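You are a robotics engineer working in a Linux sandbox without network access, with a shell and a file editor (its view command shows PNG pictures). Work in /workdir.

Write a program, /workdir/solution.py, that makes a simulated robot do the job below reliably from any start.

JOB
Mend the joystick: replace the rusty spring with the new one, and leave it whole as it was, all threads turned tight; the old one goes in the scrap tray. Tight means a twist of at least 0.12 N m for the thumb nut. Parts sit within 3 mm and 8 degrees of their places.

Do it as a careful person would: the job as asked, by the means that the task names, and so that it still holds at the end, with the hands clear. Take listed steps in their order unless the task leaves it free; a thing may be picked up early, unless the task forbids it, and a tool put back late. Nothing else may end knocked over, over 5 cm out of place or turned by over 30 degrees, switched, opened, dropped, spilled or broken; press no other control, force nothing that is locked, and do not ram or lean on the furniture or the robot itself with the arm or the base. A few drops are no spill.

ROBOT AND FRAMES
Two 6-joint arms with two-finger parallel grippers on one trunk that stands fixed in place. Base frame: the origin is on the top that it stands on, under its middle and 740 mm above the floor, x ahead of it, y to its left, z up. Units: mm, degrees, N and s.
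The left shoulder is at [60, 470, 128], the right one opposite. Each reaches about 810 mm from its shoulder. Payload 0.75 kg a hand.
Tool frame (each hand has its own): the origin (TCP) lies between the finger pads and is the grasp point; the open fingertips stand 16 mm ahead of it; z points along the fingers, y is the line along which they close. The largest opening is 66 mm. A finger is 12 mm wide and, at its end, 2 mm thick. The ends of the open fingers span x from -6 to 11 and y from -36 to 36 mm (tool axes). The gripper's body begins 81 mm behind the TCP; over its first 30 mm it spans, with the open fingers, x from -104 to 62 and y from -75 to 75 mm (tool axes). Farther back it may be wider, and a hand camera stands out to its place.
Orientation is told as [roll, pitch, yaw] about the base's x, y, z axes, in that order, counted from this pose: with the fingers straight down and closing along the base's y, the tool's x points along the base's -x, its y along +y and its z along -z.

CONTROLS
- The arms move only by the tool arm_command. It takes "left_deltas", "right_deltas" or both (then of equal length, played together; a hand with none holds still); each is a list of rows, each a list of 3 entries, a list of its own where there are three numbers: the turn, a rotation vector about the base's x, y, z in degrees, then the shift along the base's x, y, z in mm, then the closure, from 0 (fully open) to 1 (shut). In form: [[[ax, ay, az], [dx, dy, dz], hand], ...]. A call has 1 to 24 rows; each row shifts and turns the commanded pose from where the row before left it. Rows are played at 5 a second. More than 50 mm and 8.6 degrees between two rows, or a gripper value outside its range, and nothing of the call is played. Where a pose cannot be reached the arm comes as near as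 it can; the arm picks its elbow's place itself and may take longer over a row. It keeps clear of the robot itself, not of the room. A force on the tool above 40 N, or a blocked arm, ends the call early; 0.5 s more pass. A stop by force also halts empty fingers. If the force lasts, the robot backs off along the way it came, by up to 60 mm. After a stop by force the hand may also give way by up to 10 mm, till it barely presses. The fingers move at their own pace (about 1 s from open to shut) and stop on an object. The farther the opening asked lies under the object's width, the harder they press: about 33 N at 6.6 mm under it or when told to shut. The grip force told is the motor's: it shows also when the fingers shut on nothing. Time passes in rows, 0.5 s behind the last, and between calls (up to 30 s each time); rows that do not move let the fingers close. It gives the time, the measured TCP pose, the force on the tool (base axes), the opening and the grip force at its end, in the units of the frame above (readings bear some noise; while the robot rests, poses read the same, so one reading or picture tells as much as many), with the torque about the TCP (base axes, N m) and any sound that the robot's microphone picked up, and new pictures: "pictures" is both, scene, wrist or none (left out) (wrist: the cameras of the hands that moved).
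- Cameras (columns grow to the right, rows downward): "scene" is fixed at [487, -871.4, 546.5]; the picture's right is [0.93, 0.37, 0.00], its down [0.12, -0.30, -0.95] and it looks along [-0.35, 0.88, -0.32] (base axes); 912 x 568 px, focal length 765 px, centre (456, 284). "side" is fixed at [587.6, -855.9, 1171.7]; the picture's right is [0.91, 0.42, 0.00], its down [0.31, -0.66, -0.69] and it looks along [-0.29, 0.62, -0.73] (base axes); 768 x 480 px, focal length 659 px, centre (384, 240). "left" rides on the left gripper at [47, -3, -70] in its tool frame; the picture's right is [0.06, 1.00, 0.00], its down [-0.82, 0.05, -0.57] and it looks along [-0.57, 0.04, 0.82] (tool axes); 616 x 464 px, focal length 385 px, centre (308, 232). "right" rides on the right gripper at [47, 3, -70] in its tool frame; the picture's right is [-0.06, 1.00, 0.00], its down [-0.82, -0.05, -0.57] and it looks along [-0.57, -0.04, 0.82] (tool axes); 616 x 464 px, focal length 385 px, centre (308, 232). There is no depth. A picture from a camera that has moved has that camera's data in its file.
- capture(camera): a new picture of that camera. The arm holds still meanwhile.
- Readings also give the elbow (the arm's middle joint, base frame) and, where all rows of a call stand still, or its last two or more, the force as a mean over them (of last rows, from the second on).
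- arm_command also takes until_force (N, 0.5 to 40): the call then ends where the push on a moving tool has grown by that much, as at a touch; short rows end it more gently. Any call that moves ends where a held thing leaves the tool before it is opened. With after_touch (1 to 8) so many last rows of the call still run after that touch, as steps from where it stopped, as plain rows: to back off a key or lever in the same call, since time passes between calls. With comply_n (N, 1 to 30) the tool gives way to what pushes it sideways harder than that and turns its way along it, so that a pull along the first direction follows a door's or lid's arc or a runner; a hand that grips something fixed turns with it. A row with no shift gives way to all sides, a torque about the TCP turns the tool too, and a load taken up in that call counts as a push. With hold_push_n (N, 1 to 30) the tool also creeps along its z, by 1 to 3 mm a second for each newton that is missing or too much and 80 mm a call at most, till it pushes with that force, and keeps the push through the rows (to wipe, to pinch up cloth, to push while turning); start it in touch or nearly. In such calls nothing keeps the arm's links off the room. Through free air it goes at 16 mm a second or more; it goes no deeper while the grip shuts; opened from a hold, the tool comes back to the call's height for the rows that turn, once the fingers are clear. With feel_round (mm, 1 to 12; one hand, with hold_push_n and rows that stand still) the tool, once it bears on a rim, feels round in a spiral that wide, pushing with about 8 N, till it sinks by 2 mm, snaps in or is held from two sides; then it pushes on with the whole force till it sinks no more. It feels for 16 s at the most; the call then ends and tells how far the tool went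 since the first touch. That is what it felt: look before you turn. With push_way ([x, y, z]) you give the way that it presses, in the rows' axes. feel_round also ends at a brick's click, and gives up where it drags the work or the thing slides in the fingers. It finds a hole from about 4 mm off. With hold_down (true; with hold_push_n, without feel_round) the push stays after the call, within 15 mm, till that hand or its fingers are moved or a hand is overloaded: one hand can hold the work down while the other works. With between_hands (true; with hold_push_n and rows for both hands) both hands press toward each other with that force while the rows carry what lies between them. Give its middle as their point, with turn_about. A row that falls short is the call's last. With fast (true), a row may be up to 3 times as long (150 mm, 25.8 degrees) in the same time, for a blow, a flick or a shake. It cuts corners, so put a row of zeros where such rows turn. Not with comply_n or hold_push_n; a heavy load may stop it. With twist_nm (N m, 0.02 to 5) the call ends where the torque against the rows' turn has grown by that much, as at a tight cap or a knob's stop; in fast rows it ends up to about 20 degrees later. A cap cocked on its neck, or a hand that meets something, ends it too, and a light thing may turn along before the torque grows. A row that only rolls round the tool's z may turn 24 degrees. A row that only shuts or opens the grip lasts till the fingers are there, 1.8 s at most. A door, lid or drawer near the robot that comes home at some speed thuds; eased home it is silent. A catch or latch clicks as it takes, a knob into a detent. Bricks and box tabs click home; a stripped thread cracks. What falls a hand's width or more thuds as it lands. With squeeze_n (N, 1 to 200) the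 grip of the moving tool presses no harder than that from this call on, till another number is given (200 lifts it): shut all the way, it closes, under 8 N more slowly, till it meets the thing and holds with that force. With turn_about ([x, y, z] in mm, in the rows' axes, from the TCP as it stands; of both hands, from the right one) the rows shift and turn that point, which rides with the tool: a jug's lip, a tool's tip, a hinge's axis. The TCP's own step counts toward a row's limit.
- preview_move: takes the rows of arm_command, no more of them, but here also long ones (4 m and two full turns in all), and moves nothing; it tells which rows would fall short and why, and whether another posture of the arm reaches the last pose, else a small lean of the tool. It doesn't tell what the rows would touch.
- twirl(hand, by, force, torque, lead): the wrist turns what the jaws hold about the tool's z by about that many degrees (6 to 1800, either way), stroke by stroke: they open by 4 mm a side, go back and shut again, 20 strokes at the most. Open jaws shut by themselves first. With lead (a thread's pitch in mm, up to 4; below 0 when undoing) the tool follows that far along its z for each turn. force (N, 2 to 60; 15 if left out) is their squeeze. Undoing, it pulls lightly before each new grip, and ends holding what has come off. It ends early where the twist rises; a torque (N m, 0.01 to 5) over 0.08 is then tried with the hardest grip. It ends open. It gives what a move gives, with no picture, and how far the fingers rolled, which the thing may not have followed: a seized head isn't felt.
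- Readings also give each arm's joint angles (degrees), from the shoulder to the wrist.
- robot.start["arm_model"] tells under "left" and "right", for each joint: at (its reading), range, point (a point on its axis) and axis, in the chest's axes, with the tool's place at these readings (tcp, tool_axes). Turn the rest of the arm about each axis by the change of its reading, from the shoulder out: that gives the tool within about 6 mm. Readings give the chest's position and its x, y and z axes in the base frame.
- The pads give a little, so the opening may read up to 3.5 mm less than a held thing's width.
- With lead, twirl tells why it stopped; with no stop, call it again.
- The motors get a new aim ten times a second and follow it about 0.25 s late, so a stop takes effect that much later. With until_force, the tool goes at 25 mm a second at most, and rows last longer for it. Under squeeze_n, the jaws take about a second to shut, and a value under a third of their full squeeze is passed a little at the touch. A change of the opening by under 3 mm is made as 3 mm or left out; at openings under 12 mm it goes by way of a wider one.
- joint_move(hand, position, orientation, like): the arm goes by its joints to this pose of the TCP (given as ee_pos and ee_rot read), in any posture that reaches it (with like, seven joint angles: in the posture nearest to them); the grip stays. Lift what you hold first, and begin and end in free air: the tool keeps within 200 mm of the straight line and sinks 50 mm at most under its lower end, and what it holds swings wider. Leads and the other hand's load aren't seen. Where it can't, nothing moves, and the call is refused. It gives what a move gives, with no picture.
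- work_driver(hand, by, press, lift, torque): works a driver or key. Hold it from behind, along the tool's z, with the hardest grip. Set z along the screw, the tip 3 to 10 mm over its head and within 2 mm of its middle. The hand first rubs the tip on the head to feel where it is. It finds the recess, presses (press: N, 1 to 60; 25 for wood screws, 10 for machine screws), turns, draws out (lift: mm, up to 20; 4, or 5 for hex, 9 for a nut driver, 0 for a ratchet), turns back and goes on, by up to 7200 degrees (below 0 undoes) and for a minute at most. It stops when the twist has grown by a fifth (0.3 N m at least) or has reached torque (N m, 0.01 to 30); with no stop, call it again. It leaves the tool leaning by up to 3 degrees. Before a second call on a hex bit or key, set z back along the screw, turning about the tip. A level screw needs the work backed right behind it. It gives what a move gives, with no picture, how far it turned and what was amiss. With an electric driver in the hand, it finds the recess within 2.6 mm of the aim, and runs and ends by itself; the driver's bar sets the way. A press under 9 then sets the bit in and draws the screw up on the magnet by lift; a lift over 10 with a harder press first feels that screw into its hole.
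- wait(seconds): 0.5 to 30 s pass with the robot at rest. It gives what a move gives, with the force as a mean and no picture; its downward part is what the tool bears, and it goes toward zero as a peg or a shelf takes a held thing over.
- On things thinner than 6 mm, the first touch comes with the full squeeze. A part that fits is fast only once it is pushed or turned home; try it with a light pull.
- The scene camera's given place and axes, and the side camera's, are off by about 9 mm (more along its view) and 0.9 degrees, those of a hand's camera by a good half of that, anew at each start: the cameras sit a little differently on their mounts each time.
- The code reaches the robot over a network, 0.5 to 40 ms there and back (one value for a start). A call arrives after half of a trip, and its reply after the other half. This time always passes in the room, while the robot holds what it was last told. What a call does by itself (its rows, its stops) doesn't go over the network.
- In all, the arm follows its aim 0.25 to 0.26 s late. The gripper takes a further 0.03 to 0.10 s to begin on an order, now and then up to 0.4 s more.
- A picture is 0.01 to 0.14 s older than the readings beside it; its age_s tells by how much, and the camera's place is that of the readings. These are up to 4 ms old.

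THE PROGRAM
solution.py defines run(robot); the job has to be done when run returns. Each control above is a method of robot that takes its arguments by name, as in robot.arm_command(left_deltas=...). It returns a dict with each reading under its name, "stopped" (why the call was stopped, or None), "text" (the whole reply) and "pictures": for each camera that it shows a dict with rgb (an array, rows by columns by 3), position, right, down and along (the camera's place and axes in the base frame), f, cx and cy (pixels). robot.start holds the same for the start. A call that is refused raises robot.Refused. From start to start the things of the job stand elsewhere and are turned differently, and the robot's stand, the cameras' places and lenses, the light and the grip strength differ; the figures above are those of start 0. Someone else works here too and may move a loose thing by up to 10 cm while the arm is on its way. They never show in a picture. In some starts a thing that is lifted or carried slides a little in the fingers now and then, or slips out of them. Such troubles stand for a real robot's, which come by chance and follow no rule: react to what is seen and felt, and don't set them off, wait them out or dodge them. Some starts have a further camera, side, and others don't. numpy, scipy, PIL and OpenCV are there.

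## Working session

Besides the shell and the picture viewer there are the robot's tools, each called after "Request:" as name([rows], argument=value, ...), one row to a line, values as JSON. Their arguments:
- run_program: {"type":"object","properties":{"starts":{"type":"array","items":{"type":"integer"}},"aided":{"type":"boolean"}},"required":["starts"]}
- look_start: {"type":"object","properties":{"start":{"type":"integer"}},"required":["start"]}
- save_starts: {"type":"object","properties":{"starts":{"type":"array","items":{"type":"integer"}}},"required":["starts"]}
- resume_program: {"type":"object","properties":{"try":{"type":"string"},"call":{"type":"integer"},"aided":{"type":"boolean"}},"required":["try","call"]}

Start 0 reads:
time_s: 0.0
left_ee_pos: [226.4, 352.4, 395.0]
left_ee_rot: [0.5, 0.8, 0.0]
left_ft_force: [-0.5, 0.8, 0.7]
left_ft_torque: [-0.02, -0.02, 0.01]
left_gripper_width: 66.0
left_grip_force: 0.0
left_joint angles: [35.2, -19.5, 0.0, 76.3, 0.1, 124.2, 35.2]
left_elbow: [24.1, 495.1, 431.0]
right_ee_pos: [300.0, -469.1, 323.7]
right_ee_rot: [-0.1, 1.0, 0.0]
right_ft_force: [0.1, 0.6, 0.1]
right_ft_torque: [0.04, -0.05, 0.03]
right_gripper_width: 66.0
right_grip_force: 0.1
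right_joint angles: [0.3, -19.1, 0.0, 91.1, -0.1, 109.0, 0.3]
right_elbow: [18.0, -469.9, 431.0]
chest position: [0.0, 0.0, 128.0]
chest axes: [[1.0, 0.0, 0.0], [0.0, 1.0, 0.0], [0.0, 0.0, 1.0]]
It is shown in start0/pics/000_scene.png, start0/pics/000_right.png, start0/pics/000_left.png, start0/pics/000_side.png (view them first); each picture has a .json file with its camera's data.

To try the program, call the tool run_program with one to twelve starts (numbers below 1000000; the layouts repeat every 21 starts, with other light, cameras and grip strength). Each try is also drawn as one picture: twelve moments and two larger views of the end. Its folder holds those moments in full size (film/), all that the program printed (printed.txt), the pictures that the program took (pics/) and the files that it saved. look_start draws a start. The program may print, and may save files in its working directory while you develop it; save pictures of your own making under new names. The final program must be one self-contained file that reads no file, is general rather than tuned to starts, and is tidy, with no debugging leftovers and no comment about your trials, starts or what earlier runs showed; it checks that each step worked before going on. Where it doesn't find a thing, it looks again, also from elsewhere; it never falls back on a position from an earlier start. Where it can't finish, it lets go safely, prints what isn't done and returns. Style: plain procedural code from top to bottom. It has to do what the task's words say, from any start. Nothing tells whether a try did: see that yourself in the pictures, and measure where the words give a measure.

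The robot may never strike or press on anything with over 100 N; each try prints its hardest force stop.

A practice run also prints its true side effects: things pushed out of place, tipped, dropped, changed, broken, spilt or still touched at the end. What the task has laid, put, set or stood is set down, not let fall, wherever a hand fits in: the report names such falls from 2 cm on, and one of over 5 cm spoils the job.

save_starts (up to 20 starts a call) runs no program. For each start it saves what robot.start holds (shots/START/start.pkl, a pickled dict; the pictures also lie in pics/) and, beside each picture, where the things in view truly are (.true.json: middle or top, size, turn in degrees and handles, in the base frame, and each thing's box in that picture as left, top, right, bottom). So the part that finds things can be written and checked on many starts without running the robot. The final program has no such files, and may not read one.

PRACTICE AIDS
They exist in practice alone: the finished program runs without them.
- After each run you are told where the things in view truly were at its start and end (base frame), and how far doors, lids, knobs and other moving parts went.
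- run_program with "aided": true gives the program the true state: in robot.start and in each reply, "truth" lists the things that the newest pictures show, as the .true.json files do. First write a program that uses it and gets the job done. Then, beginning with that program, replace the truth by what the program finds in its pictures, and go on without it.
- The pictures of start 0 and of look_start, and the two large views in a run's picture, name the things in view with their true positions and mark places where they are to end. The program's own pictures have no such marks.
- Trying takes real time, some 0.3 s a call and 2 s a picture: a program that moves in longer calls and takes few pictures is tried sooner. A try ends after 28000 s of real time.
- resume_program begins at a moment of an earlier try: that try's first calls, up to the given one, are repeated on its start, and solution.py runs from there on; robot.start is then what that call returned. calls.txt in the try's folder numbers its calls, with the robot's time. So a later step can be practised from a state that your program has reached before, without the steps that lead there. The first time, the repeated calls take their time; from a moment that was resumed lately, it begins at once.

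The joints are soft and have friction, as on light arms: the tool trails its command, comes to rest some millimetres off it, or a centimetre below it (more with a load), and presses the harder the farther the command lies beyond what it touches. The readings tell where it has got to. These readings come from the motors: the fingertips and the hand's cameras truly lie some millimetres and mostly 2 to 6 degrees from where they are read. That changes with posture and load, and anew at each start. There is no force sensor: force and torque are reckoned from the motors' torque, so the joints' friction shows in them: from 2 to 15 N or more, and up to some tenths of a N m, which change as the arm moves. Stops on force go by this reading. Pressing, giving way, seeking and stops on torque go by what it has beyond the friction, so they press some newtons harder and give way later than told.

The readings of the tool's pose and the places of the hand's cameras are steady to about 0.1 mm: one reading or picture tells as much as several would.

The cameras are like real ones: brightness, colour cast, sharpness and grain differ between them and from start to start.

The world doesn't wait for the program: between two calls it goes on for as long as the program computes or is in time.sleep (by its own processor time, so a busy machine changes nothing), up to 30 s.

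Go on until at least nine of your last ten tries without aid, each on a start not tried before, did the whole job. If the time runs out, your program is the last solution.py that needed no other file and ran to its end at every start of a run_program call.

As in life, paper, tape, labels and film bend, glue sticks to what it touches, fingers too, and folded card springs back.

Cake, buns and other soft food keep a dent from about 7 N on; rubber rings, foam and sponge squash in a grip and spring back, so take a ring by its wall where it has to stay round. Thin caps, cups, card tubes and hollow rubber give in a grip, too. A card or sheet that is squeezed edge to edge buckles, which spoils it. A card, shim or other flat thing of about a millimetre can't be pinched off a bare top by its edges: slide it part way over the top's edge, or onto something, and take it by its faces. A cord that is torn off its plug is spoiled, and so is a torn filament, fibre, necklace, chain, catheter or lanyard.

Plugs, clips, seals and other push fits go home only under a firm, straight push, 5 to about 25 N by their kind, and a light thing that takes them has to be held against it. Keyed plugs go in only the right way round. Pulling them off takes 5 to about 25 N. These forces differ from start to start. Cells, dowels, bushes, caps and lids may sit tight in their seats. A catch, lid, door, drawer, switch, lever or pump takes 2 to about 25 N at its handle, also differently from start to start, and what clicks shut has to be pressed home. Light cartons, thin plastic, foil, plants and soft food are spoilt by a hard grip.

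```bash
cd /workdir; ls -laR . | head -50; cat start0/pics/*.json; nproc; free -g; python3 -c "import numpy, scipy, cv2, PIL; print(numpy.__version__, scipy.__version__, cv2.__version__, PIL.__version__)"; python3 --version
```

```text
.:
total 16
drwxr-xr-x  4 agent agent 4096 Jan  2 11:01 .
drwxr-xr-x 22 root  root  4096 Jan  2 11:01 ..
drwxr-xr-x  2 agent agent 4096 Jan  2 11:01 pics
drwxr-xr-x  3 agent agent 4096 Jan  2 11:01 start0

./pics:
total 8
drwxr-xr-x 2 agent agent 4096 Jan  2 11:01 .
drwxr-xr-x 4 agent agent 4096 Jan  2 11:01 ..

./start0:
total 12
drwxr-xr-x 3 agent agent 4096 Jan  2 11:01 .
drwxr-xr-x 4 agent agent 4096 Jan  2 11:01 ..
drwxr-xr-x 2 agent agent 4096 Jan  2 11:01 pics

./start0/pics:
total 1776
drwxr-xr-x 2 agent agent   4096 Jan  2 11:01 .
drwxr-xr-x 3 agent agent   4096 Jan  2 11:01 ..
-rw-r--r-- 1 agent agent    193 Jan  1  1970 000_left.json
-rw-r--r-- 1 agent agent 280521 Jan  1  1970 000_left.png
-rw-r--r-- 1 agent agent    197 Jan  1  1970 000_right.json
-rw-r--r-- 1 agent agent 369187 Jan  1  1970 000_right.png
-rw-r--r-- 1 agent agent    195 Jan  1  1970 000_scene.json
-rw-r--r-- 1 agent agent 664940 Jan  1  1970 000_scene.png
-rw-r--r-- 1 agent agent    196 Jan  1  1970 000_side.json
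-rw-r--r-- 1 agent agent 468863 Jan  1  1970 000_side.png
{"position": [179.2, 347.4, 466.5], "right": [-0.0608, 0.9981, 0.0105], "down": [0.825, 0.0443, 0.5634], "along": [0.5619, 0.043, -0.8261], "f": 385.3, "cx": 308.0, "cy": 232.0, "age_s": 0.031}{"position": [253.9, -465.0, 395.9], "right": [0.0602, 0.9982, -0.0032], "down": [0.8269, -0.048, 0.5603], "along": [0.5591, -0.0363, -0.8282], "f": 385.3, "cx": 308.0, "cy": 232.0, "age_s": 0.035}{"position": [487.0, -871.4, 546.5], "right": [0.9307, 0.3658, 0.0], "down": [0.1177, -0.2995, -0.9468], "along": [-0.3463, 0.8812, -0.3218], "f": 765.0, "cx": 456.0, "cy": 284.0, "age_s": 0.051}{"position": [587.6, -855.9, 1171.7], "right": [0.9063, 0.4227, 0.0], "down": [0.3067, -0.6576, -0.6881], "along": [-0.2908, 0.6236, -0.7256], "f": 659.4, "cx": 384.0, "cy": 240.0, "age_s": 0.104}2
               total        used        free      shared  buff/cache   available
Mem:               3           0           3           0           0           3
Swap:              0           0           0
2.3.5 1.16.1 4.12.0 12.3.0
Python 3.13.15
```

View /workdir/start0/pics/000_scene.png

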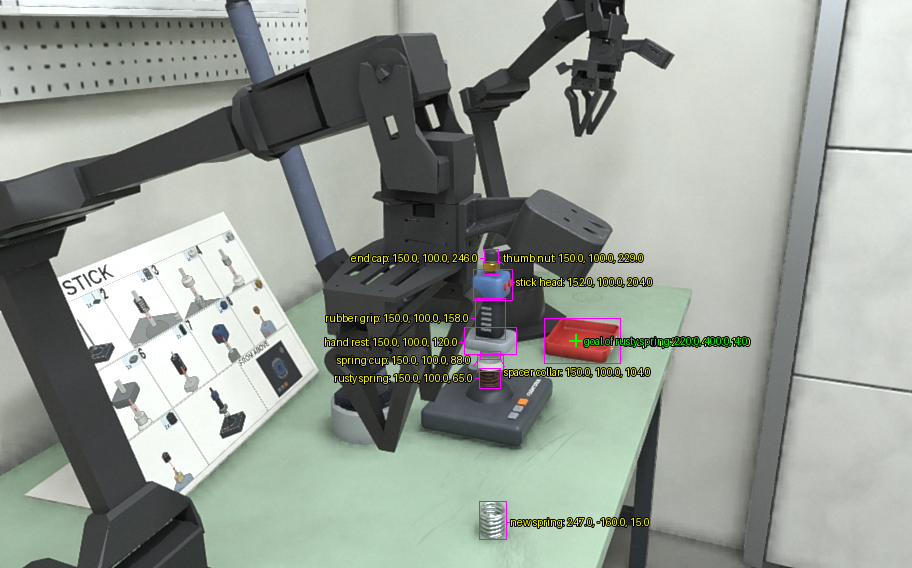

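View /workdir/start0/pics/000_right.png

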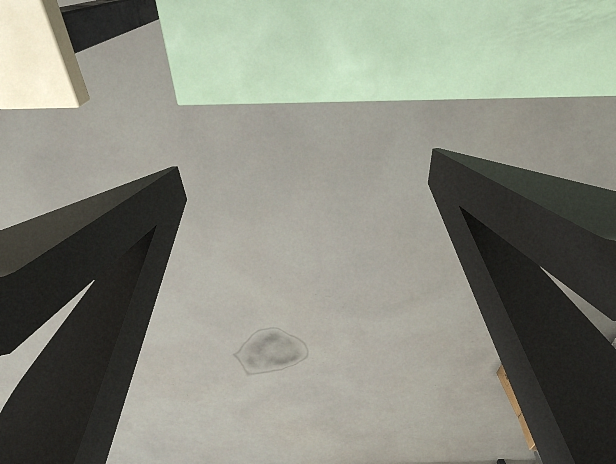

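View /workdir/start0/pics/000_left.png

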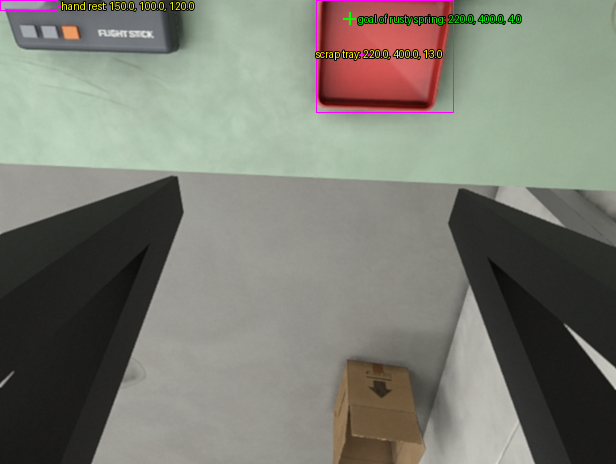

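View /workdir/start0/pics/000_side.png

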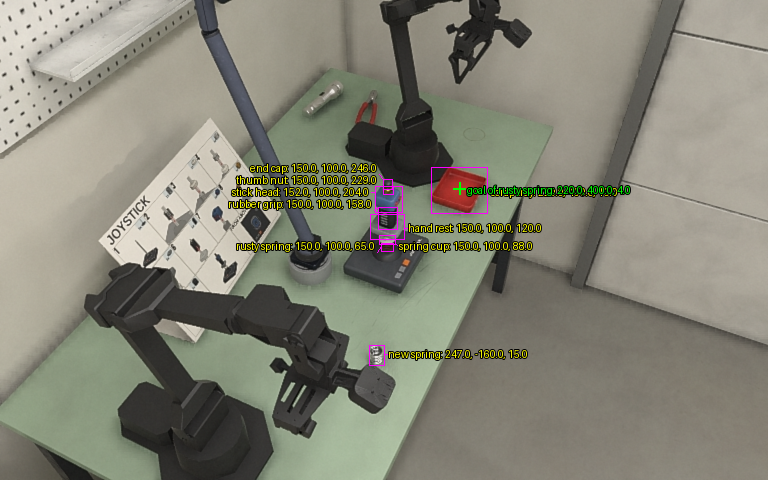

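Request:
save_starts(starts=[0,1,2,3,4,5,6,7,8,9,10,11,12,13,14,15,16,17,18,19])

```text
shots/0: start.pkl, pics/000_scene.true.json, pics/000_right.true.json, pics/000_left.true.json, pics/000_side.true.json
shots/1: start.pkl, pics/000_scene.true.json, pics/000_right.true.json, pics/000_left.true.json, pics/000_side.true.json
shots/2: start.pkl, pics/000_scene.true.json, pics/000_right.true.json, pics/000_left.true.json, pics/000_side.true.json
shots/3: start.pkl, pics/000_scene.true.json, pics/000_right.true.json, pics/000_left.true.json, pics/000_side.true.json
shots/4: start.pkl, pics/000_scene.true.json, pics/000_right.true.json, pics/000_left.true.json, pics/000_side.true.json
shots/5: start.pkl, pics/000_scene.true.json, pics/000_right.true.json, pics/000_left.true.json, pics/000_side.true.json
shots/6: start.pkl, pics/000_scene.true.json, pics/000_right.true.json, pics/000_left.true.json, pics/000_side.true.json
shots/7: start.pkl, pics/000_scene.true.json, pics/000_right.true.json, pics/000_left.true.json, pics/000_side.true.json
shots/8: start.pkl, pics/000_scene.true.json, pics/000_right.true.json, pics/000_left.true.json, pics/000_side.true.json
shots/9: start.pkl, pics/000_scene.true.json, pics/000_right.true.json, pics/000_left.true.json, pics/000_side.true.json
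shots/10: start.pkl, pics/000_scene.true.json, pics/000_right.true.json, pics/000_left.true.json, pics/000_side.true.json
shots/11: start.pkl, pics/000_scene.true.json, pics/000_right.true.json, pics/000_left.true.json, pics/000_side.true.json
shots/12: start.pkl, pics/000_scene.true.json, pics/000_right.true.json, pics/000_left.true.json, pics/000_side.true.json
shots/13: start.pkl, pics/000_scene.true.json, pics/000_right.true.json, pics/000_left.true.json, pics/000_side.true.json
shots/14: start.pkl, pics/000_scene.true.json, pics/000_right.true.json, pics/000_left.true.json, pics/000_side.true.json
shots/15: start.pkl, pics/000_scene.true.json, pics/000_right.true.json, pics/000_left.true.json, pics/000_side.true.json
shots/16: start.pkl, pics/000_scene.true.json, pics/000_right.true.json, pics/000_left.true.json, pics/000_side.true.json
shots/17: start.pkl, pics/000_scene.true.json, pics/000_right.true.json, pics/000_left.true.json, pics/000_side.true.json
shots/18: start.pkl, pics/000_scene.true.json, pics/000_right.true.json, pics/000_left.true.json, pics/000_side.true.json
shots/19: start.pkl, pics/000_scene.true.json, pics/000_right.true.json, pics/000_left.true.json, pics/000_side.true.json
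```

```bash
cd /workdir; ls shots/0 shots/0/pics; cat shots/0/pics/000_scene.true.json; echo; cat shots/0/pics/000_left.true.json; python3 -c "
import pickle
d=pickle.load(open('shots/0/start.pkl','rb'))
for k,v in d.items():
    if k=='pictures':
        for c,p in v.items(): print(c,{a:(b if a!='rgb' else b.shape) for a,b in p.items()})
    else: print(k, ':', v)
"
```

```text
shots/0:
pics
start.pkl

shots/0/pics:
000_left.json
000_left.png
000_left.true.json
000_right.json
000_right.png
000_right.true.json
000_scene.json
000_scene.png
000_scene.true.json
000_side.json
000_side.png
000_side.true.json
{"time_s": 0.0, "things": [{"name": "new spring", "centre": [247.0, -160.0, 15.0], "size": [30.0, 30.0, 30.0], "yaw": 172.0, "tilt": 0, "foot_top_z": [0.0, 30.0], "box": [479, 501, 506, 539]}, {"name": "spring cup", "centre": [150.0, 100.0, 88.0], "size": [38.0, 38.0, 16.0], "yaw": 90.0, "tilt": 0, "foot_top_z": [80.0, 96.0], "box": [477, 355, 503, 371]}, {"name": "spacer collar", "centre": [150.0, 100.0, 104.0], "size": [28.0, 28.0, 16.0], "yaw": 90.0, "tilt": 0, "foot_top_z": [96.0, 112.0], "box": [480, 351, 500, 359]}, {"name": "hand rest", "centre": [150.0, 100.0, 120.0], "size": [56.0, 68.0, 16.0], "yaw": 90.0, "tilt": 0, "foot_top_z": [112.0, 128.0], "box": [464, 327, 516, 354]}, {"name": "rubber grip", "centre": [150.0, 100.0, 158.0], "size": [32.0, 40.0, 60.0], "yaw": 90.0, "tilt": 0, "foot_top_z": [128.0, 188.0], "box": [475, 298, 505, 339]}, {"name": "stick head", "centre": [152.0, 100.0, 204.0], "size": [44.0, 51.0, 32.0], "yaw": 90.0, "tilt": 0, "foot_top_z": [188.0, 220.0], "box": [473, 269, 512, 300]}, {"name": "thumb nut", "centre": [150.0, 100.0, 229.0], "size": [21.0, 21.0, 16.0], "yaw": 90.0, "tilt": 0, "foot_top_z": [221.0, 237.0], "box": [483, 261, 499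, 274]}, {"name": "end cap", "centre": [150.0, 100.0, 246.0], "size": [18.0, 18.0, 16.0], "yaw": 90.0, "tilt": 0, "foot_top_z": [238.0, 254.0], "box": [484, 249, 498, 263]}, {"name": "rusty spring", "centre": [150.0, 100.0, 65.0], "size": [30.0, 30.0, 30.0], "yaw": 90.0, "tilt": 0, "foot_top_z": [50.0, 80.0], "box": [479, 368, 500, 388]}, {"name": "scrap", "top": [220.0, 400.0, 4.0], "size": [124.0, 104.0], "yaw": 90.0}, {"name": "scrap tray", "centre": [220.0, 400.0, 13.0], "size": [130.0, 110.0, 25.0], "yaw": 90.0, "tilt": 0, "foot_top_z": [0.0, 25.0], "box": [544, 318, 620, 363]}]}
{"time_s": 0.0, "things": [{"name": "new spring", "centre": [247.0, -160.0, 15.0], "size": [30.0, 30.0, 30.0], "yaw": 172.0, "tilt": 0, "foot_top_z": [0.0, 30.0]}, {"name": "spring cup", "centre": [150.0, 100.0, 88.0], "size": [38.0, 38.0, 16.0], "yaw": 90.0, "tilt": 0, "foot_top_z": [80.0, 96.0]}, {"name": "spacer collar", "centre": [150.0, 100.0, 104.0], "size": [28.0, 28.0, 16.0], "yaw": 90.0, "tilt": 0, "foot_top_z": [96.0, 112.0]}, {"name": "hand rest", "centre": [150.0, 100.0, 120.0], "size": [56.0, 68.0, 16.0], "yaw": 90.0, "tilt": 0, "foot_top_z": [112.0, 128.0], "box": [0, 0, 57, 10]}, {"name": "rubber grip", "centre": [150.0, 100.0, 158.0], "size": [32.0, 40.0, 60.0], "yaw": 90.0, "tilt": 0, "foot_top_z": [128.0, 188.0]}, {"name": "stick head", "centre": [152.0, 100.0, 204.0], "size": [44.0, 51.0, 32.0], "yaw": 90.0, "tilt": 0, "foot_top_z": [188.0, 220.0]}, {"name": "thumb nut", "centre": [150.0, 100.0, 229.0], "size": [21.0, 21.0, 16.0], "yaw": 90.0, "tilt": 0, "foot_top_z": [221.0, 237.0]}, {"name": "end cap", "centre": [150.0, 100.0, 246.0], "size": [18.0, 18.0, 16.0], "yaw": 90.0, "tilt": 0, "foot_top_z": [238.0, 254.0]}, {"name": "rusty spring", "centre": [150.0, 100.0, 65.0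], "size": [30.0, 30.0, 30.0], "yaw": 90.0, "tilt": 0, "foot_top_z": [50.0, 80.0]}, {"name": "scrap", "top": [220.0, 400.0, 4.0], "size": [124.0, 104.0], "yaw": 90.0}, {"name": "scrap tray", "centre": [220.0, 400.0, 13.0], "size": [130.0, 110.0, 25.0], "yaw": 90.0, "tilt": 0, "foot_top_z": [0.0, 25.0], "box": [316, 0, 453, 112]}]}stopped : None
text : time_s: 0.0
left_ee_pos: [226.4, 352.4, 395.0]
left_ee_rot: [0.5, 0.8, 0.0]
left_ft_force: [-0.5, 0.8, 0.7]
left_ft_torque: [-0.02, -0.02, 0.01]
left_gripper_width: 66.0
left_grip_force: 0.0
left_joint angles: [35.2, -19.5, 0.0, 76.3, 0.1, 124.2, 35.2]
left_elbow: [24.1, 495.1, 431.0]
right_ee_pos: [300.0, -469.1, 323.7]
right_ee_rot: [-0.1, 1.0, 0.0]
right_ft_force: [0.1, 0.6, 0.1]
right_ft_torque: [0.04, -0.05, 0.03]
right_gripper_width: 66.0
right_grip_force: 0.1
right_joint angles: [0.3, -19.1, 0.0, 91.1, -0.1, 109.0, 0.3]
right_elbow: [18.0, -469.9, 431.0]
chest position: [0.0, 0.0, 128.0]
chest axes: [[1.0, 0.0, 0.0], [0.0, 1.0, 0.0], [0.0, 0.0, 1.0]]
time_s : 0.0
left_ee_pos : [226.4, 352.4, 395.0]
left_ee_rot : [0.5, 0.8, 0.0]
left_ft_force : [-0.5, 0.8, 0.7]
left_ft_torque : [-0.02, -0.02, 0.01]
left_gripper_width : 66.0
left_grip_force : 0.0
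left_joint angles : [35.2, -19.5, 0.0, 76.3, 0.1, 124.2, 35.2]
left_elbow : [24.1, 495.1, 431.0]
right_ee_pos : [300.0, -469.1, 323.7]
right_ee_rot : [-0.1, 1.0, 0.0]
right_ft_force : [0.1, 0.6, 0.1]
right_ft_torque : [0.04, -0.05, 0.03]
right_gripper_width : 66.0
right_grip_force : 0.1
right_joint angles : [0.3, -19.1, 0.0, 91.1, -0.1, 109.0, 0.3]
right_elbow : [18.0, -469.9, 431.0]
chest position : [0.0, 0.0, 128.0]
chest axes : [[1.0, 0.0, 0.0], [0.0, 1.0, 0.0], [0.0, 0.0, 1.0]]
scene {'position': array([ 487. , -871.4,  546.5]), 'right': array([0.9307, 0.3658, 0.    ]), 'down': array([ 0.1177, -0.2995, -0.9468]), 'along': array([-0.3463,  0.8812, -0.3218]), 'f': 765.0, 'cx': 456.0, 'cy': 284.0, 'age_s': 0.051, 'rgb': (568, 912, 3)}
right {'position': array([ 253.9, -465. ,  395.9]), 'right': array([ 0.0602,  0.9982, -0.0032]), 'down': array([ 0.8269, -0.048 ,  0.5603]), 'along': array([ 0.5591, -0.0363, -0.8282]), 'f': 385.3, 'cx': 308.0, 'cy': 232.0, 'age_s': 0.035, 'rgb': (464, 616, 3)}
left {'position': array([179.2, 347.4, 466.5]), 'right': array([-0.0608,  0.9981,  0.0105]), 'down': array([0.825 , 0.0443, 0.5634]), 'along': array([ 0.5619,  0.043 , -0.8261]), 'f': 385.3, 'cx': 308.0, 'cy': 232.0, 'age_s': 0.031, 'rgb': (464, 616, 3)}
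side {'position': array([ 587.6, -855.9, 1171.7]), 'right': array([0.9063, 0.4227, 0.    ]), 'down': array([ 0.3067, -0.6576, -0.6881]), 'along': array([-0.2908,  0.6236, -0.7256]), 'f': 659.4, 'cx': 384.0, 'cy': 240.0, 'age_s': 0.104, 'rgb': (480, 768, 3)}
arm_model : {'left': {'at': [35.17, -19.48, 0.01, 76.34, 0.09, 124.17, 35.22], 'range': [[-175.0, 175.0], [-104.0, 70.0], [0.0, 0.0], [2.0, 178.0], [-175.0, 175.0], [-105.0, 126.0], [-175.0, 175.0]], 'point': [[60.0, 470.0, -48.0], [60.0, 470.0, 0.0], [60.0, 470.0, 0.0], [24.1, 495.3, 302.7], [161.0, 398.8, 412.0], [229.5, 350.6, 466.7], [227.9, 351.5, 362.0]], 'axis': [[0.0, 0.0, -1.0], [0.576, 0.8174, 0.0], [0.0, 0.0, 0.0], [0.576, 0.8174, 0.0], [-0.6845, 0.4824, -0.5466], [0.5768, 0.8169, -0.0014], [0.0156, -0.0093, 0.9998]], 'slides': [False, False, False, False, False, False, False], 'tcp': [226.4, 352.4, 267.0], 'tool_axes': [[-0.9999, -0.0008, 0.0148], [-0.0006, 1.0, 0.0093], [-0.0148, 0.0093, -0.9998]]}, 'right': {'at': [0.31, -19.05, 0.0, 91.13, -0.13, 109.01, 0.27], 'range': [[-175.0, 175.0], [-104.0, 70.0], [0.0, 0.0], [2.0, 178.0], [-175.0, 175.0], [-105.0, 126.0], [-175.0, 175.0]], 'point': [[60.0, -470.0, -48.0], [60.0, -470.0, 0.0], [60.0, -470.0, 0.0], [18.4, -470.2, 303.0], [208.7, -469.2, 364.6], [303.8, -468.7, 395.4], [301.8, -468.9, 290.6]], 'axis': [[0.0, 0.0, 1.0], [-0.0054, 1.0, 0.0], [0.0, 0.0, 0.0], [-0.0054, 1.0, 0.0], [0.9515, 0.0052, 0.3077], [-0.0048, 1.0, -0.0021], [-0.0189, -0.0022, -0.9998]], 'slides': [False, False, False, False, False, False, False], 'tcp': [300.1, -469.1, 195.7], 'tool_axes': [[-0.9998, 0.0007, 0.0181], [0.0007, 1.0, -0.0022], [-0.0181, -0.0022, -0.9998]]}}
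```

Request:
save_starts(starts=[20,21,22,23,24,25,26,27,28,29,30,31,32,33,34,35,36,37,38,39])

```text
shots/20: start.pkl, pics/000_scene.true.json, pics/000_right.true.json, pics/000_left.true.json, pics/000_side.true.json
shots/21: start.pkl, pics/000_scene.true.json, pics/000_right.true.json, pics/000_left.true.json, pics/000_side.true.json
shots/22: start.pkl, pics/000_scene.true.json, pics/000_right.true.json, pics/000_left.true.json, pics/000_side.true.json
shots/23: start.pkl, pics/000_scene.true.json, pics/000_right.true.json, pics/000_left.true.json, pics/000_side.true.json
shots/24: start.pkl, pics/000_scene.true.json, pics/000_right.true.json, pics/000_left.true.json, pics/000_side.true.json
shots/25: start.pkl, pics/000_scene.true.json, pics/000_right.true.json, pics/000_left.true.json, pics/000_side.true.json
shots/26: start.pkl, pics/000_scene.true.json, pics/000_right.true.json, pics/000_left.true.json, pics/000_side.true.json
shots/27: start.pkl, pics/000_scene.true.json, pics/000_right.true.json, pics/000_left.true.json, pics/000_side.true.json
shots/28: start.pkl, pics/000_scene.true.json, pics/000_right.true.json, pics/000_left.true.json, pics/000_side.true.json
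shots/29: start.pkl, pics/000_scene.true.json, pics/000_right.true.json, pics/000_left.true.json, pics/000_side.true.json
shots/30: start.pkl, pics/000_scene.true.json, pics/000_right.true.json, pics/000_left.true.json, pics/000_side.true.json
shots/31: start.pkl, pics/000_scene.true.json, pics/000_right.true.json, pics/000_left.true.json, pics/000_side.true.json
shots/32: start.pkl, pics/000_scene.true.json, pics/000_right.true.json, pics/000_left.true.json, pics/000_side.true.json
shots/33: start.pkl, pics/000_scene.true.json, pics/000_right.true.json, pics/000_left.true.json, pics/000_side.true.json
shots/34: start.pkl, pics/000_scene.true.json, pics/000_right.true.json, pics/000_left.true.json, pics/000_side.true.json
shots/35: start.pkl, pics/000_scene.true.json, pics/000_right.true.json, pics/000_left.true.json, pics/000_side.true.json
shots/36: start.pkl, pics/000_scene.true.json, pics/000_right.true.json, pics/000_left.true.json, pics/000_side.true.json
shots/37: start.pkl, pics/000_scene.true.json, pics/000_right.true.json, pics/000_left.true.json, pics/000_side.true.json
shots/38: start.pkl, pics/000_scene.true.json, pics/000_right.true.json, pics/000_left.true.json, pics/000_side.true.json
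shots/39: start.pkl, pics/000_scene.true.json, pics/000_right.true.json, pics/000_left.true.json, pics/000_side.true.json
```

```bash
cd /workdir; python3 -c "
import pickle, json, numpy as np
for s in range(40):
    d=pickle.load(open(f'shots/{s}/start.pkl','rb'))
    t=json.load(open(f'shots/{s}/pics/000_scene.true.json'))
    th={x['name']:x for x in t['things']}
    print(s, list(d['pictures']), 'L',d['left_ee_pos'],'R',d['right_ee_pos'], 'scene',d['pictures']['scene']['position'].round(), d['pictures']['scene']['rgb'].shape, d['pictures']['left']['rgb'].shape, d['pictures']['left']['f'])
    print('    ', [(n,th[n].get('centre'),th[n]['yaw']) for n in ['new spring','rusty spring','scrap tray'] if n in th], [n for n in th if n not in ['new spring','rusty spring','scrap tray','scrap']])
"
```

```text
0 ['scene', 'right', 'left', 'side'] L [226.4, 352.4, 395.0] R [300.0, -469.1, 323.7] scene [ 487. -871.  546.] (568, 912, 3) (464, 616, 3) 385.3
     [('new spring', [247.0, -160.0, 15.0], 172.0), ('rusty spring', [150.0, 100.0, 65.0], 90.0), ('scrap tray', [220.0, 400.0, 13.0], 90.0)] ['spring cup', 'spacer collar', 'hand rest', 'rubber grip', 'stick head', 'thumb nut', 'end cap']
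1 ['scene', 'right', 'left', 'side'] L [244.8, 339.5, 365.0] R [300.2, -470.7, 323.9] scene [-321.  970.  427.] (568, 912, 3) (464, 616, 3) 385.3
     [('new spring', [22.0, 248.0, 15.0], -38.0), ('rusty spring', [150.0, 100.0, 65.0], -90.0)] ['spring cup', 'spacer collar', 'hand rest', 'rubber grip', 'stick head', 'thumb nut', 'end cap', 'pliers', 'joystick leaflet', 'torch', 'joystick base']
2 ['scene', 'right', 'left', 'side'] L [275.6, 363.1, 364.9] R [300.1, -469.4, 323.9] scene [-313.  970.  655.] (568, 912, 3) (464, 616, 3) 385.3
     [('new spring', [135.0, 337.0, 15.0], -89.0), ('rusty spring', [100.0, 150.0, 65.0], -90.0)] ['spring cup', 'spacer collar', 'hand rest', 'rubber grip', 'stick head', 'thumb nut', 'end cap', 'pliers', 'joystick leaflet', 'torch', 'joystick base']
3 ['scene', 'right', 'left', 'side'] L [248.4, 337.5, 365.2] R [300.2, -470.4, 323.8] scene [-498. 1055.  463.] (568, 912, 3) (464, 616, 3) 385.3
     [('new spring', [97.0, 287.0, 15.0], -51.0), ('rusty spring', [100.0, 150.0, 65.0], -90.0)] ['spring cup', 'spacer collar', 'hand rest', 'rubber grip', 'stick head', 'thumb nut', 'end cap', 'pliers', 'joystick leaflet', 'torch', 'joystick base']
4 ['scene', 'right', 'left', 'side'] L [275.1, 316.5, 364.6] R [300.0, -469.7, 323.9] scene [-269. 1007.  592.] (568, 912, 3) (464, 616, 3) 385.3
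     [('new spring', [36.0, 299.0, 15.0], -126.0), ('rusty spring', [150.0, 100.0, 65.0], -90.0)] ['spring cup', 'spacer collar', 'hand rest', 'rubber grip', 'stick head', 'thumb nut', 'end cap', 'pliers', 'joystick leaflet', 'joystick base', 'torch']
5 ['scene', 'right', 'left', 'side'] L [278.7, 219.5, 364.4] R [299.8, -469.7, 323.8] scene [-594.  787.  439.] (568, 912, 3) (464, 616, 3) 385.3
     [('new spring', [14.0, 248.0, 15.0], -48.0), ('rusty spring', [150.0, 50.0, 65.0], -90.0), ('scrap tray', [80.0, -250.0, 13.0], -90.0)] ['spring cup', 'spacer collar', 'hand rest', 'rubber grip', 'stick head', 'thumb nut', 'end cap', 'joystick leaflet', 'pliers', 'joystick base', 'torch']
6 ['scene', 'right', 'left', 'side'] L [270.3, 320.8, 365.2] R [299.9, -469.9, 323.6] scene [-324.  954.  496.] (568, 912, 3) (464, 616, 3) 385.3
     [('new spring', [78.0, 340.0, 15.0], 112.0), ('rusty spring', [150.0, 150.0, 65.0], -90.0)] ['spring cup', 'spacer collar', 'hand rest', 'rubber grip', 'stick head', 'thumb nut', 'end cap', 'joystick leaflet', 'pliers', 'joystick base', 'torch']
7 ['scene', 'right', 'left', 'side'] L [263.3, 325.8, 364.9] R [299.9, -470.5, 323.3] scene [-315.  870.  395.] (568, 912, 3) (464, 616, 3) 385.3
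     [('new spring', [143.0, 226.0, 15.0], 92.0), ('rusty spring', [150.0, 100.0, 65.0], -90.0)] ['spring cup', 'spacer collar', 'hand rest', 'rubber grip', 'stick head', 'thumb nut', 'end cap', 'joystick leaflet', 'pliers', 'joystick base', 'torch']
8 ['scene', 'right', 'left', 'side'] L [263.8, 326.0, 364.8] R [300.1, -469.5, 323.8] scene [-686.  658.  480.] (568, 912, 3) (464, 616, 3) 385.3
     [('new spring', [21.0, 267.0, 15.0], -41.0), ('rusty spring', [150.0, 100.0, 65.0], -90.0)] ['spring cup', 'spacer collar', 'hand rest', 'rubber grip', 'stick head', 'thumb nut', 'end cap', 'joystick leaflet', 'pliers', 'joystick base', 'torch']
9 ['scene', 'right', 'left', 'side'] L [250.2, 336.5, 364.7] R [299.9, -470.4, 323.4] scene [ 876. -570.  650.] (568, 912, 3) (464, 616, 3) 385.3
     [('new spring', [265.0, -185.0, 15.0], 167.0), ('rusty spring', [150.0, 100.0, 65.0], 90.0), ('scrap tray', [220.0, 400.0, 13.0], 90.0)] ['spring cup', 'spacer collar', 'hand rest', 'rubber grip', 'stick head', 'thumb nut', 'end cap', 'joystick base']
10 ['scene', 'right', 'left', 'side'] L [267.7, 322.3, 364.9] R [300.2, -470.2, 324.1] scene [-654. 1122.  533.] (568, 912, 3) (464, 616, 3) 385.3
     [('new spring', [-2.0, 213.0, 15.0], -1.0), ('rusty spring', [150.0, 100.0, 65.0], -90.0)] ['spring cup', 'spacer collar', 'hand rest', 'rubber grip', 'stick head', 'thumb nut', 'end cap', 'pliers', 'joystick leaflet', 'joystick base', 'torch']
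11 ['scene', 'right', 'left', 'side'] L [301.6, 347.2, 364.4] R [300.1, -469.1, 323.3] scene [-705. -568.  602.] (568, 912, 3) (464, 616, 3) 385.3
     [('new spring', [139.0, 313.0, 15.0], 41.0), ('rusty spring', [150.0, 100.0, 65.0], -90.0)] ['spring cup', 'spacer collar', 'hand rest', 'rubber grip', 'stick head', 'thumb nut', 'end cap', 'joystick leaflet', 'pliers', 'torch', 'joystick base']
12 ['scene', 'right', 'left', 'side'] L [250.1, 336.5, 364.9] R [300.0, -470.0, 323.2] scene [-489. 1029.  422.] (568, 912, 3) (464, 616, 3) 385.3
     [('new spring', [22.0, 242.0, 15.0], -6.0), ('rusty spring', [150.0, 100.0, 65.0], -90.0)] ['spring cup', 'spacer collar', 'hand rest', 'rubber grip', 'stick head', 'thumb nut', 'end cap', 'pliers', 'joystick leaflet', 'torch', 'joystick base']
13 ['scene', 'right', 'left', 'side'] L [288.4, 205.9, 363.6] R [300.0, -470.3, 323.3] scene [-434. 1309.  648.] (568, 912, 3) (464, 616, 3) 385.3
     [('new spring', [25.0, 151.0, 15.0], 126.0), ('rusty spring', [150.0, 50.0, 65.0], -90.0), ('scrap tray', [80.0, -250.0, 13.0], -90.0)] ['spring cup', 'spacer collar', 'hand rest', 'rubber grip', 'stick head', 'thumb nut', 'end cap', 'pliers', 'joystick leaflet', 'joystick base', 'torch']
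14 ['scene', 'right', 'left', 'side'] L [272.9, 317.4, 364.4] R [300.2, -469.7, 323.2] scene [-530.  701.  607.] (568, 912, 3) (464, 616, 3) 385.3
     [('new spring', [50.0, 335.0, 15.0], -113.0), ('rusty spring', [150.0, 100.0, 65.0], -90.0)] ['spring cup', 'hand rest', 'rubber grip', 'stick head', 'thumb nut', 'end cap', 'joystick leaflet', 'pliers', 'joystick base', 'torch']
15 ['scene', 'right', 'left', 'side'] L [284.4, 212.6, 363.8] R [299.8, -470.5, 323.4] scene [-623.  650.  460.] (568, 912, 3) (464, 616, 3) 385.3
     [('new spring', [180.0, 198.0, 15.0], -91.0), ('rusty spring', [150.0, 50.0, 65.0], -90.0), ('scrap tray', [80.0, -250.0, 13.0], -90.0)] ['spring cup', 'spacer collar', 'hand rest', 'rubber grip', 'stick head', 'thumb nut', 'end cap', 'pliers', 'joystick leaflet', 'joystick base', 'torch']
16 ['scene', 'right', 'left', 'side'] L [299.8, 292.7, 364.7] R [299.9, -470.0, 323.4] scene [-342. 1079.  499.] (568, 912, 3) (464, 616, 3) 385.3
     [('new spring', [23.0, 99.0, 15.0], 114.0), ('rusty spring', [150.0, 100.0, 65.0], -90.0)] ['spring cup', 'spacer collar', 'hand rest', 'rubber grip', 'stick head', 'thumb nut', 'end cap', 'pliers', 'joystick leaflet', 'joystick base', 'torch']
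17 ['scene', 'right', 'left', 'side'] L [253.2, 334.0, 364.6] R [300.1, -469.9, 323.6] scene [-447.  792.  446.] (568, 912, 3) (464, 616, 3) 385.3
     [('new spring', [126.0, 249.0, 15.0], -22.0), ('rusty spring', [150.0, 100.0, 65.0], -90.0)] ['spring cup', 'spacer collar', 'hand rest', 'rubber grip', 'stick head', 'thumb nut', 'end cap', 'joystick leaflet', 'pliers', 'torch', 'joystick base']
18 ['scene', 'right', 'left', 'side'] L [285.5, 307.3, 365.2] R [300.2, -470.2, 323.7] scene [-748.  642.  423.] (568, 912, 3) (464, 616, 3) 385.3
     [('new spring', [23.0, 336.0, 15.0], -165.0), ('rusty spring', [150.0, 100.0, 65.0], -90.0)] ['spring cup', 'spacer collar', 'hand rest', 'rubber grip', 'stick head', 'thumb nut', 'end cap', 'joystick leaflet', 'pliers', 'joystick base', 'torch']
19 ['scene', 'right', 'left', 'side'] L [290.8, 415.8, 365.4] R [300.0, -469.4, 323.8] scene [-434.  948.  670.] (568, 912, 3) (464, 616, 3) 385.3
     [('new spring', [33.0, 142.0, 15.0], 7.0), ('rusty spring', [150.0, 100.0, 65.0], -90.0)] ['spring cup', 'spacer collar', 'hand rest', 'rubber grip', 'stick head', 'thumb nut', 'end cap', 'joystick leaflet', 'pliers', 'torch']
20 ['scene', 'right', 'left', 'side'] L [290.2, 407.8, 365.1] R [299.9, -470.1, 323.6] scene [-653.  668.  602.] (568, 912, 3) (464, 616, 3) 385.3
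     [('new spring', [196.0, 292.0, 15.0], -113.0), ('rusty spring', [150.0, 100.0, 65.0], -90.0)] ['spring cup', 'spacer collar', 'hand rest', 'rubber grip', 'stick head', 'thumb nut', 'end cap', 'joystick leaflet', 'pliers', 'torch']
21 ['scene', 'right', 'left', 'side'] L [283.9, 406.8, 364.8] R [300.1, -469.0, 323.6] scene [ 640. -834.  424.] (568, 912, 3) (464, 616, 3) 385.3
     [('new spring', [247.0, -160.0, 15.0], 172.0), ('rusty spring', [150.0, 100.0, 65.0], 90.0), ('scrap tray', [220.0, 400.0, 13.0], 90.0)] ['spring cup', 'spacer collar', 'hand rest', 'rubber grip', 'stick head', 'thumb nut', 'end cap']
22 ['scene', 'right', 'left', 'side'] L [236.6, 345.3, 365.1] R [300.3, -470.9, 324.0] scene [-152. 1359.  580.] (568, 912, 3) (464, 616, 3) 385.3
     [('new spring', [22.0, 248.0, 15.0], -38.0), ('rusty spring', [150.0, 100.0, 65.0], -90.0)] ['spring cup', 'spacer collar', 'hand rest', 'rubber grip', 'stick head', 'thumb nut', 'end cap', 'pliers', 'joystick leaflet', 'torch', 'joystick base']
23 ['scene', 'right', 'left', 'side'] L [255.9, 332.1, 364.8] R [300.2, -469.4, 323.9] scene [-455.  970.  414.] (568, 912, 3) (464, 616, 3) 385.3
     [('new spring', [135.0, 337.0, 15.0], -89.0), ('rusty spring', [100.0, 150.0, 65.0], -90.0)] ['spring cup', 'spacer collar', 'hand rest', 'rubber grip', 'stick head', 'thumb nut', 'end cap', 'pliers', 'joystick leaflet', 'torch', 'joystick base']
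24 ['scene', 'right', 'left', 'side'] L [235.0, 347.3, 391.1] R [300.2, -470.7, 323.6] scene [-422. 1023.  682.] (568, 912, 3) (464, 616, 3) 385.3
     [('new spring', [97.0, 287.0, 15.0], -51.0), ('rusty spring', [100.0, 150.0, 65.0], -90.0)] ['spring cup', 'spacer collar', 'hand rest', 'rubber grip', 'stick head', 'thumb nut', 'end cap', 'pliers', 'joystick leaflet', 'torch', 'joystick base']
25 ['scene', 'right', 'left', 'side'] L [274.9, 316.5, 364.7] R [300.1, -469.3, 324.0] scene [-758.  622.  596.] (568, 912, 3) (464, 616, 3) 385.3
     [('new spring', [36.0, 299.0, 15.0], -126.0), ('rusty spring', [150.0, 100.0, 65.0], -90.0)] ['spring cup', 'spacer collar', 'hand rest', 'rubber grip', 'stick head', 'thumb nut', 'end cap', 'pliers', 'joystick leaflet', 'joystick base', 'torch']
26 ['scene', 'right', 'left', 'side'] L [273.1, 226.6, 364.5] R [299.9, -469.5, 323.4] scene [-661.  707.  509.] (568, 912, 3) (464, 616, 3) 385.3
     [('new spring', [14.0, 248.0, 15.0], -48.0), ('rusty spring', [150.0, 50.0, 65.0], -90.0), ('scrap tray', [80.0, -250.0, 13.0], -90.0)] ['spring cup', 'spacer collar', 'hand rest', 'rubber grip', 'stick head', 'thumb nut', 'end cap', 'joystick leaflet', 'pliers', 'joystick base', 'torch']
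27 ['scene', 'right', 'left', 'side'] L [270.2, 321.1, 365.0] R [299.8, -469.7, 323.6] scene [  54. 1064.  456.] (568, 912, 3) (464, 616, 3) 385.3
     [('new spring', [78.0, 340.0, 15.0], 112.0), ('rusty spring', [150.0, 150.0, 65.0], -90.0)] ['spring cup', 'spacer collar', 'hand rest', 'rubber grip', 'stick head', 'thumb nut', 'end cap', 'joystick leaflet', 'pliers', 'joystick base', 'torch']
28 ['scene', 'right', 'left', 'side'] L [293.2, 299.7, 389.6] R [300.2, -470.5, 323.7] scene [-302.  838.  549.] (568, 912, 3) (464, 616, 3) 385.3
     [('new spring', [143.0, 226.0, 15.0], 92.0), ('rusty spring', [150.0, 100.0, 65.0], -90.0)] ['spring cup', 'spacer collar', 'hand rest', 'rubber grip', 'stick head', 'thumb nut', 'end cap', 'joystick leaflet', 'pliers', 'torch', 'joystick base']
29 ['scene', 'right', 'left', 'side'] L [271.0, 320.2, 364.4] R [300.1, -469.6, 324.0] scene [-461.  795.  612.] (568, 912, 3) (464, 616, 3) 385.3
     [('new spring', [21.0, 267.0, 15.0], -41.0), ('rusty spring', [150.0, 100.0, 65.0], -90.0)] ['spring cup', 'spacer collar', 'hand rest', 'rubber grip', 'stick head', 'thumb nut', 'end cap', 'joystick leaflet', 'pliers', 'joystick base', 'torch']
30 ['scene', 'right', 'left', 'side'] L [256.4, 392.6, 365.0] R [299.9, -470.4, 323.4] scene [  893. -1085.   553.] (568, 912, 3) (464, 616, 3) 385.3
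     [('new spring', [265.0, -185.0, 15.0], 167.0), ('rusty spring', [150.0, 100.0, 65.0], 90.0), ('scrap tray', [220.0, 400.0, 13.0], 90.0)] ['spring cup', 'spacer collar', 'hand rest', 'rubber grip', 'stick head', 'thumb nut', 'end cap']
31 ['scene', 'right', 'left', 'side'] L [241.7, 342.4, 391.5] R [300.1, -470.2, 323.9] scene [-319.  919.  462.] (568, 912, 3) (464, 616, 3) 385.3
     [('new spring', [-2.0, 213.0, 15.0], -1.0), ('rusty spring', [150.0, 100.0, 65.0], -90.0)] ['spring cup', 'spacer collar', 'hand rest', 'rubber grip', 'stick head', 'thumb nut', 'end cap', 'pliers', 'joystick leaflet', 'torch']
32 ['scene', 'right', 'left', 'side'] L [278.9, 312.7, 364.3] R [299.8, -469.0, 323.2] scene [-462.  980.  493.] (568, 912, 3) (464, 616, 3) 385.3
     [('new spring', [139.0, 313.0, 15.0], 41.0), ('rusty spring', [150.0, 100.0, 65.0], -90.0)] ['spring cup', 'spacer collar', 'hand rest', 'rubber grip', 'stick head', 'thumb nut', 'end cap', 'pliers', 'joystick leaflet', 'joystick base', 'torch']
33 ['scene', 'right', 'left', 'side'] L [251.0, 336.1, 365.1] R [299.8, -470.0, 323.1] scene [-323. 1104.  433.] (568, 912, 3) (464, 616, 3) 385.3
     [('new spring', [22.0, 242.0, 15.0], -6.0), ('rusty spring', [150.0, 100.0, 65.0], -90.0)] ['spring cup', 'spacer collar', 'hand rest', 'rubber grip', 'stick head', 'thumb nut', 'end cap', 'pliers', 'joystick leaflet', 'torch', 'joystick base']
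34 ['scene', 'right', 'left', 'side'] L [284.2, 212.2, 363.8] R [300.0, -470.5, 323.4] scene [-260. 1361.  649.] (568, 912, 3) (464, 616, 3) 385.3
     [('new spring', [25.0, 151.0, 15.0], 126.0), ('rusty spring', [150.0, 50.0, 65.0], -90.0), ('scrap tray', [80.0, -250.0, 13.0], -90.0)] ['spring cup', 'spacer collar', 'hand rest', 'rubber grip', 'stick head', 'thumb nut', 'end cap', 'pliers', 'joystick leaflet', 'joystick base', 'torch']
35 ['scene', 'right', 'left', 'side'] L [257.4, 330.4, 364.6] R [300.0, -469.8, 323.2] scene [-710.  504.  575.] (568, 912, 3) (464, 616, 3) 385.3
     [('new spring', [50.0, 335.0, 15.0], -113.0), ('rusty spring', [150.0, 100.0, 65.0], -90.0)] ['spring cup', 'spacer collar', 'hand rest', 'rubber grip', 'stick head', 'thumb nut', 'end cap', 'joystick leaflet', 'pliers', 'joystick base', 'torch']
36 ['scene', 'right', 'left', 'side'] L [299.7, 189.5, 363.5] R [299.6, -470.6, 323.7] scene [-554.  734.  410.] (568, 912, 3) (464, 616, 3) 385.3
     [('new spring', [180.0, 198.0, 15.0], -91.0), ('rusty spring', [150.0, 50.0, 65.0], -90.0), ('scrap tray', [80.0, -250.0, 13.0], -90.0)] ['spring cup', 'spacer collar', 'hand rest', 'rubber grip', 'stick head', 'thumb nut', 'end cap', 'pliers', 'joystick leaflet', 'joystick base', 'torch']
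37 ['scene', 'right', 'left', 'side'] L [294.8, 297.7, 364.7] R [299.6, -470.0, 323.0] scene [-243. 1115.  490.] (568, 912, 3) (464, 616, 3) 385.3
     [('new spring', [23.0, 99.0, 15.0], 114.0), ('rusty spring', [150.0, 100.0, 65.0], -90.0)] ['spring cup', 'spacer collar', 'hand rest', 'rubber grip', 'stick head', 'thumb nut', 'end cap', 'pliers', 'joystick leaflet', 'joystick base', 'torch']
38 ['scene', 'right', 'left', 'side'] L [234.6, 347.4, 365.3] R [300.0, -469.9, 323.5] scene [-243.  839.  618.] (568, 912, 3) (464, 616, 3) 385.3
     [('new spring', [126.0, 249.0, 15.0], -22.0), ('rusty spring', [150.0, 100.0, 65.0], -90.0)] ['spring cup', 'spacer collar', 'hand rest', 'rubber grip', 'stick head', 'thumb nut', 'end cap', 'joystick leaflet', 'pliers', 'torch', 'joystick base']
39 ['scene', 'right', 'left', 'side'] L [255.2, 332.7, 364.9] R [300.1, -470.1, 323.7] scene [-668.  696.  545.] (568, 912, 3) (464, 616, 3) 385.3
     [('new spring', [23.0, 336.0, 15.0], -165.0), ('rusty spring', [150.0, 100.0, 65.0], -90.0)] ['spring cup', 'spacer collar', 'hand rest', 'rubber grip', 'stick head', 'thumb nut', 'end cap', 'joystick leaflet', 'pliers', 'joystick base', 'torch']
```

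```bash
cd /workdir; mkdir -p tmp; python3 -c "
import cv2, numpy as np
ims=[cv2.resize(cv2.imread(f'shots/{s}/pics/000_scene.png'),(608,379),interpolation=cv2.INTER_AREA) for s in range(21)]
for k in range(2):
    sub=ims[k*12:(k+1)*12]
    while len(sub)%3: sub.append(np.zeros_like(ims[0]))
    cv2.imwrite(f'tmp/m{k}.png',np.vstack([np.hstack(sub[i:i+3]) for i in range(0,len(sub),3)]))
"
```

```text
(no output)
```

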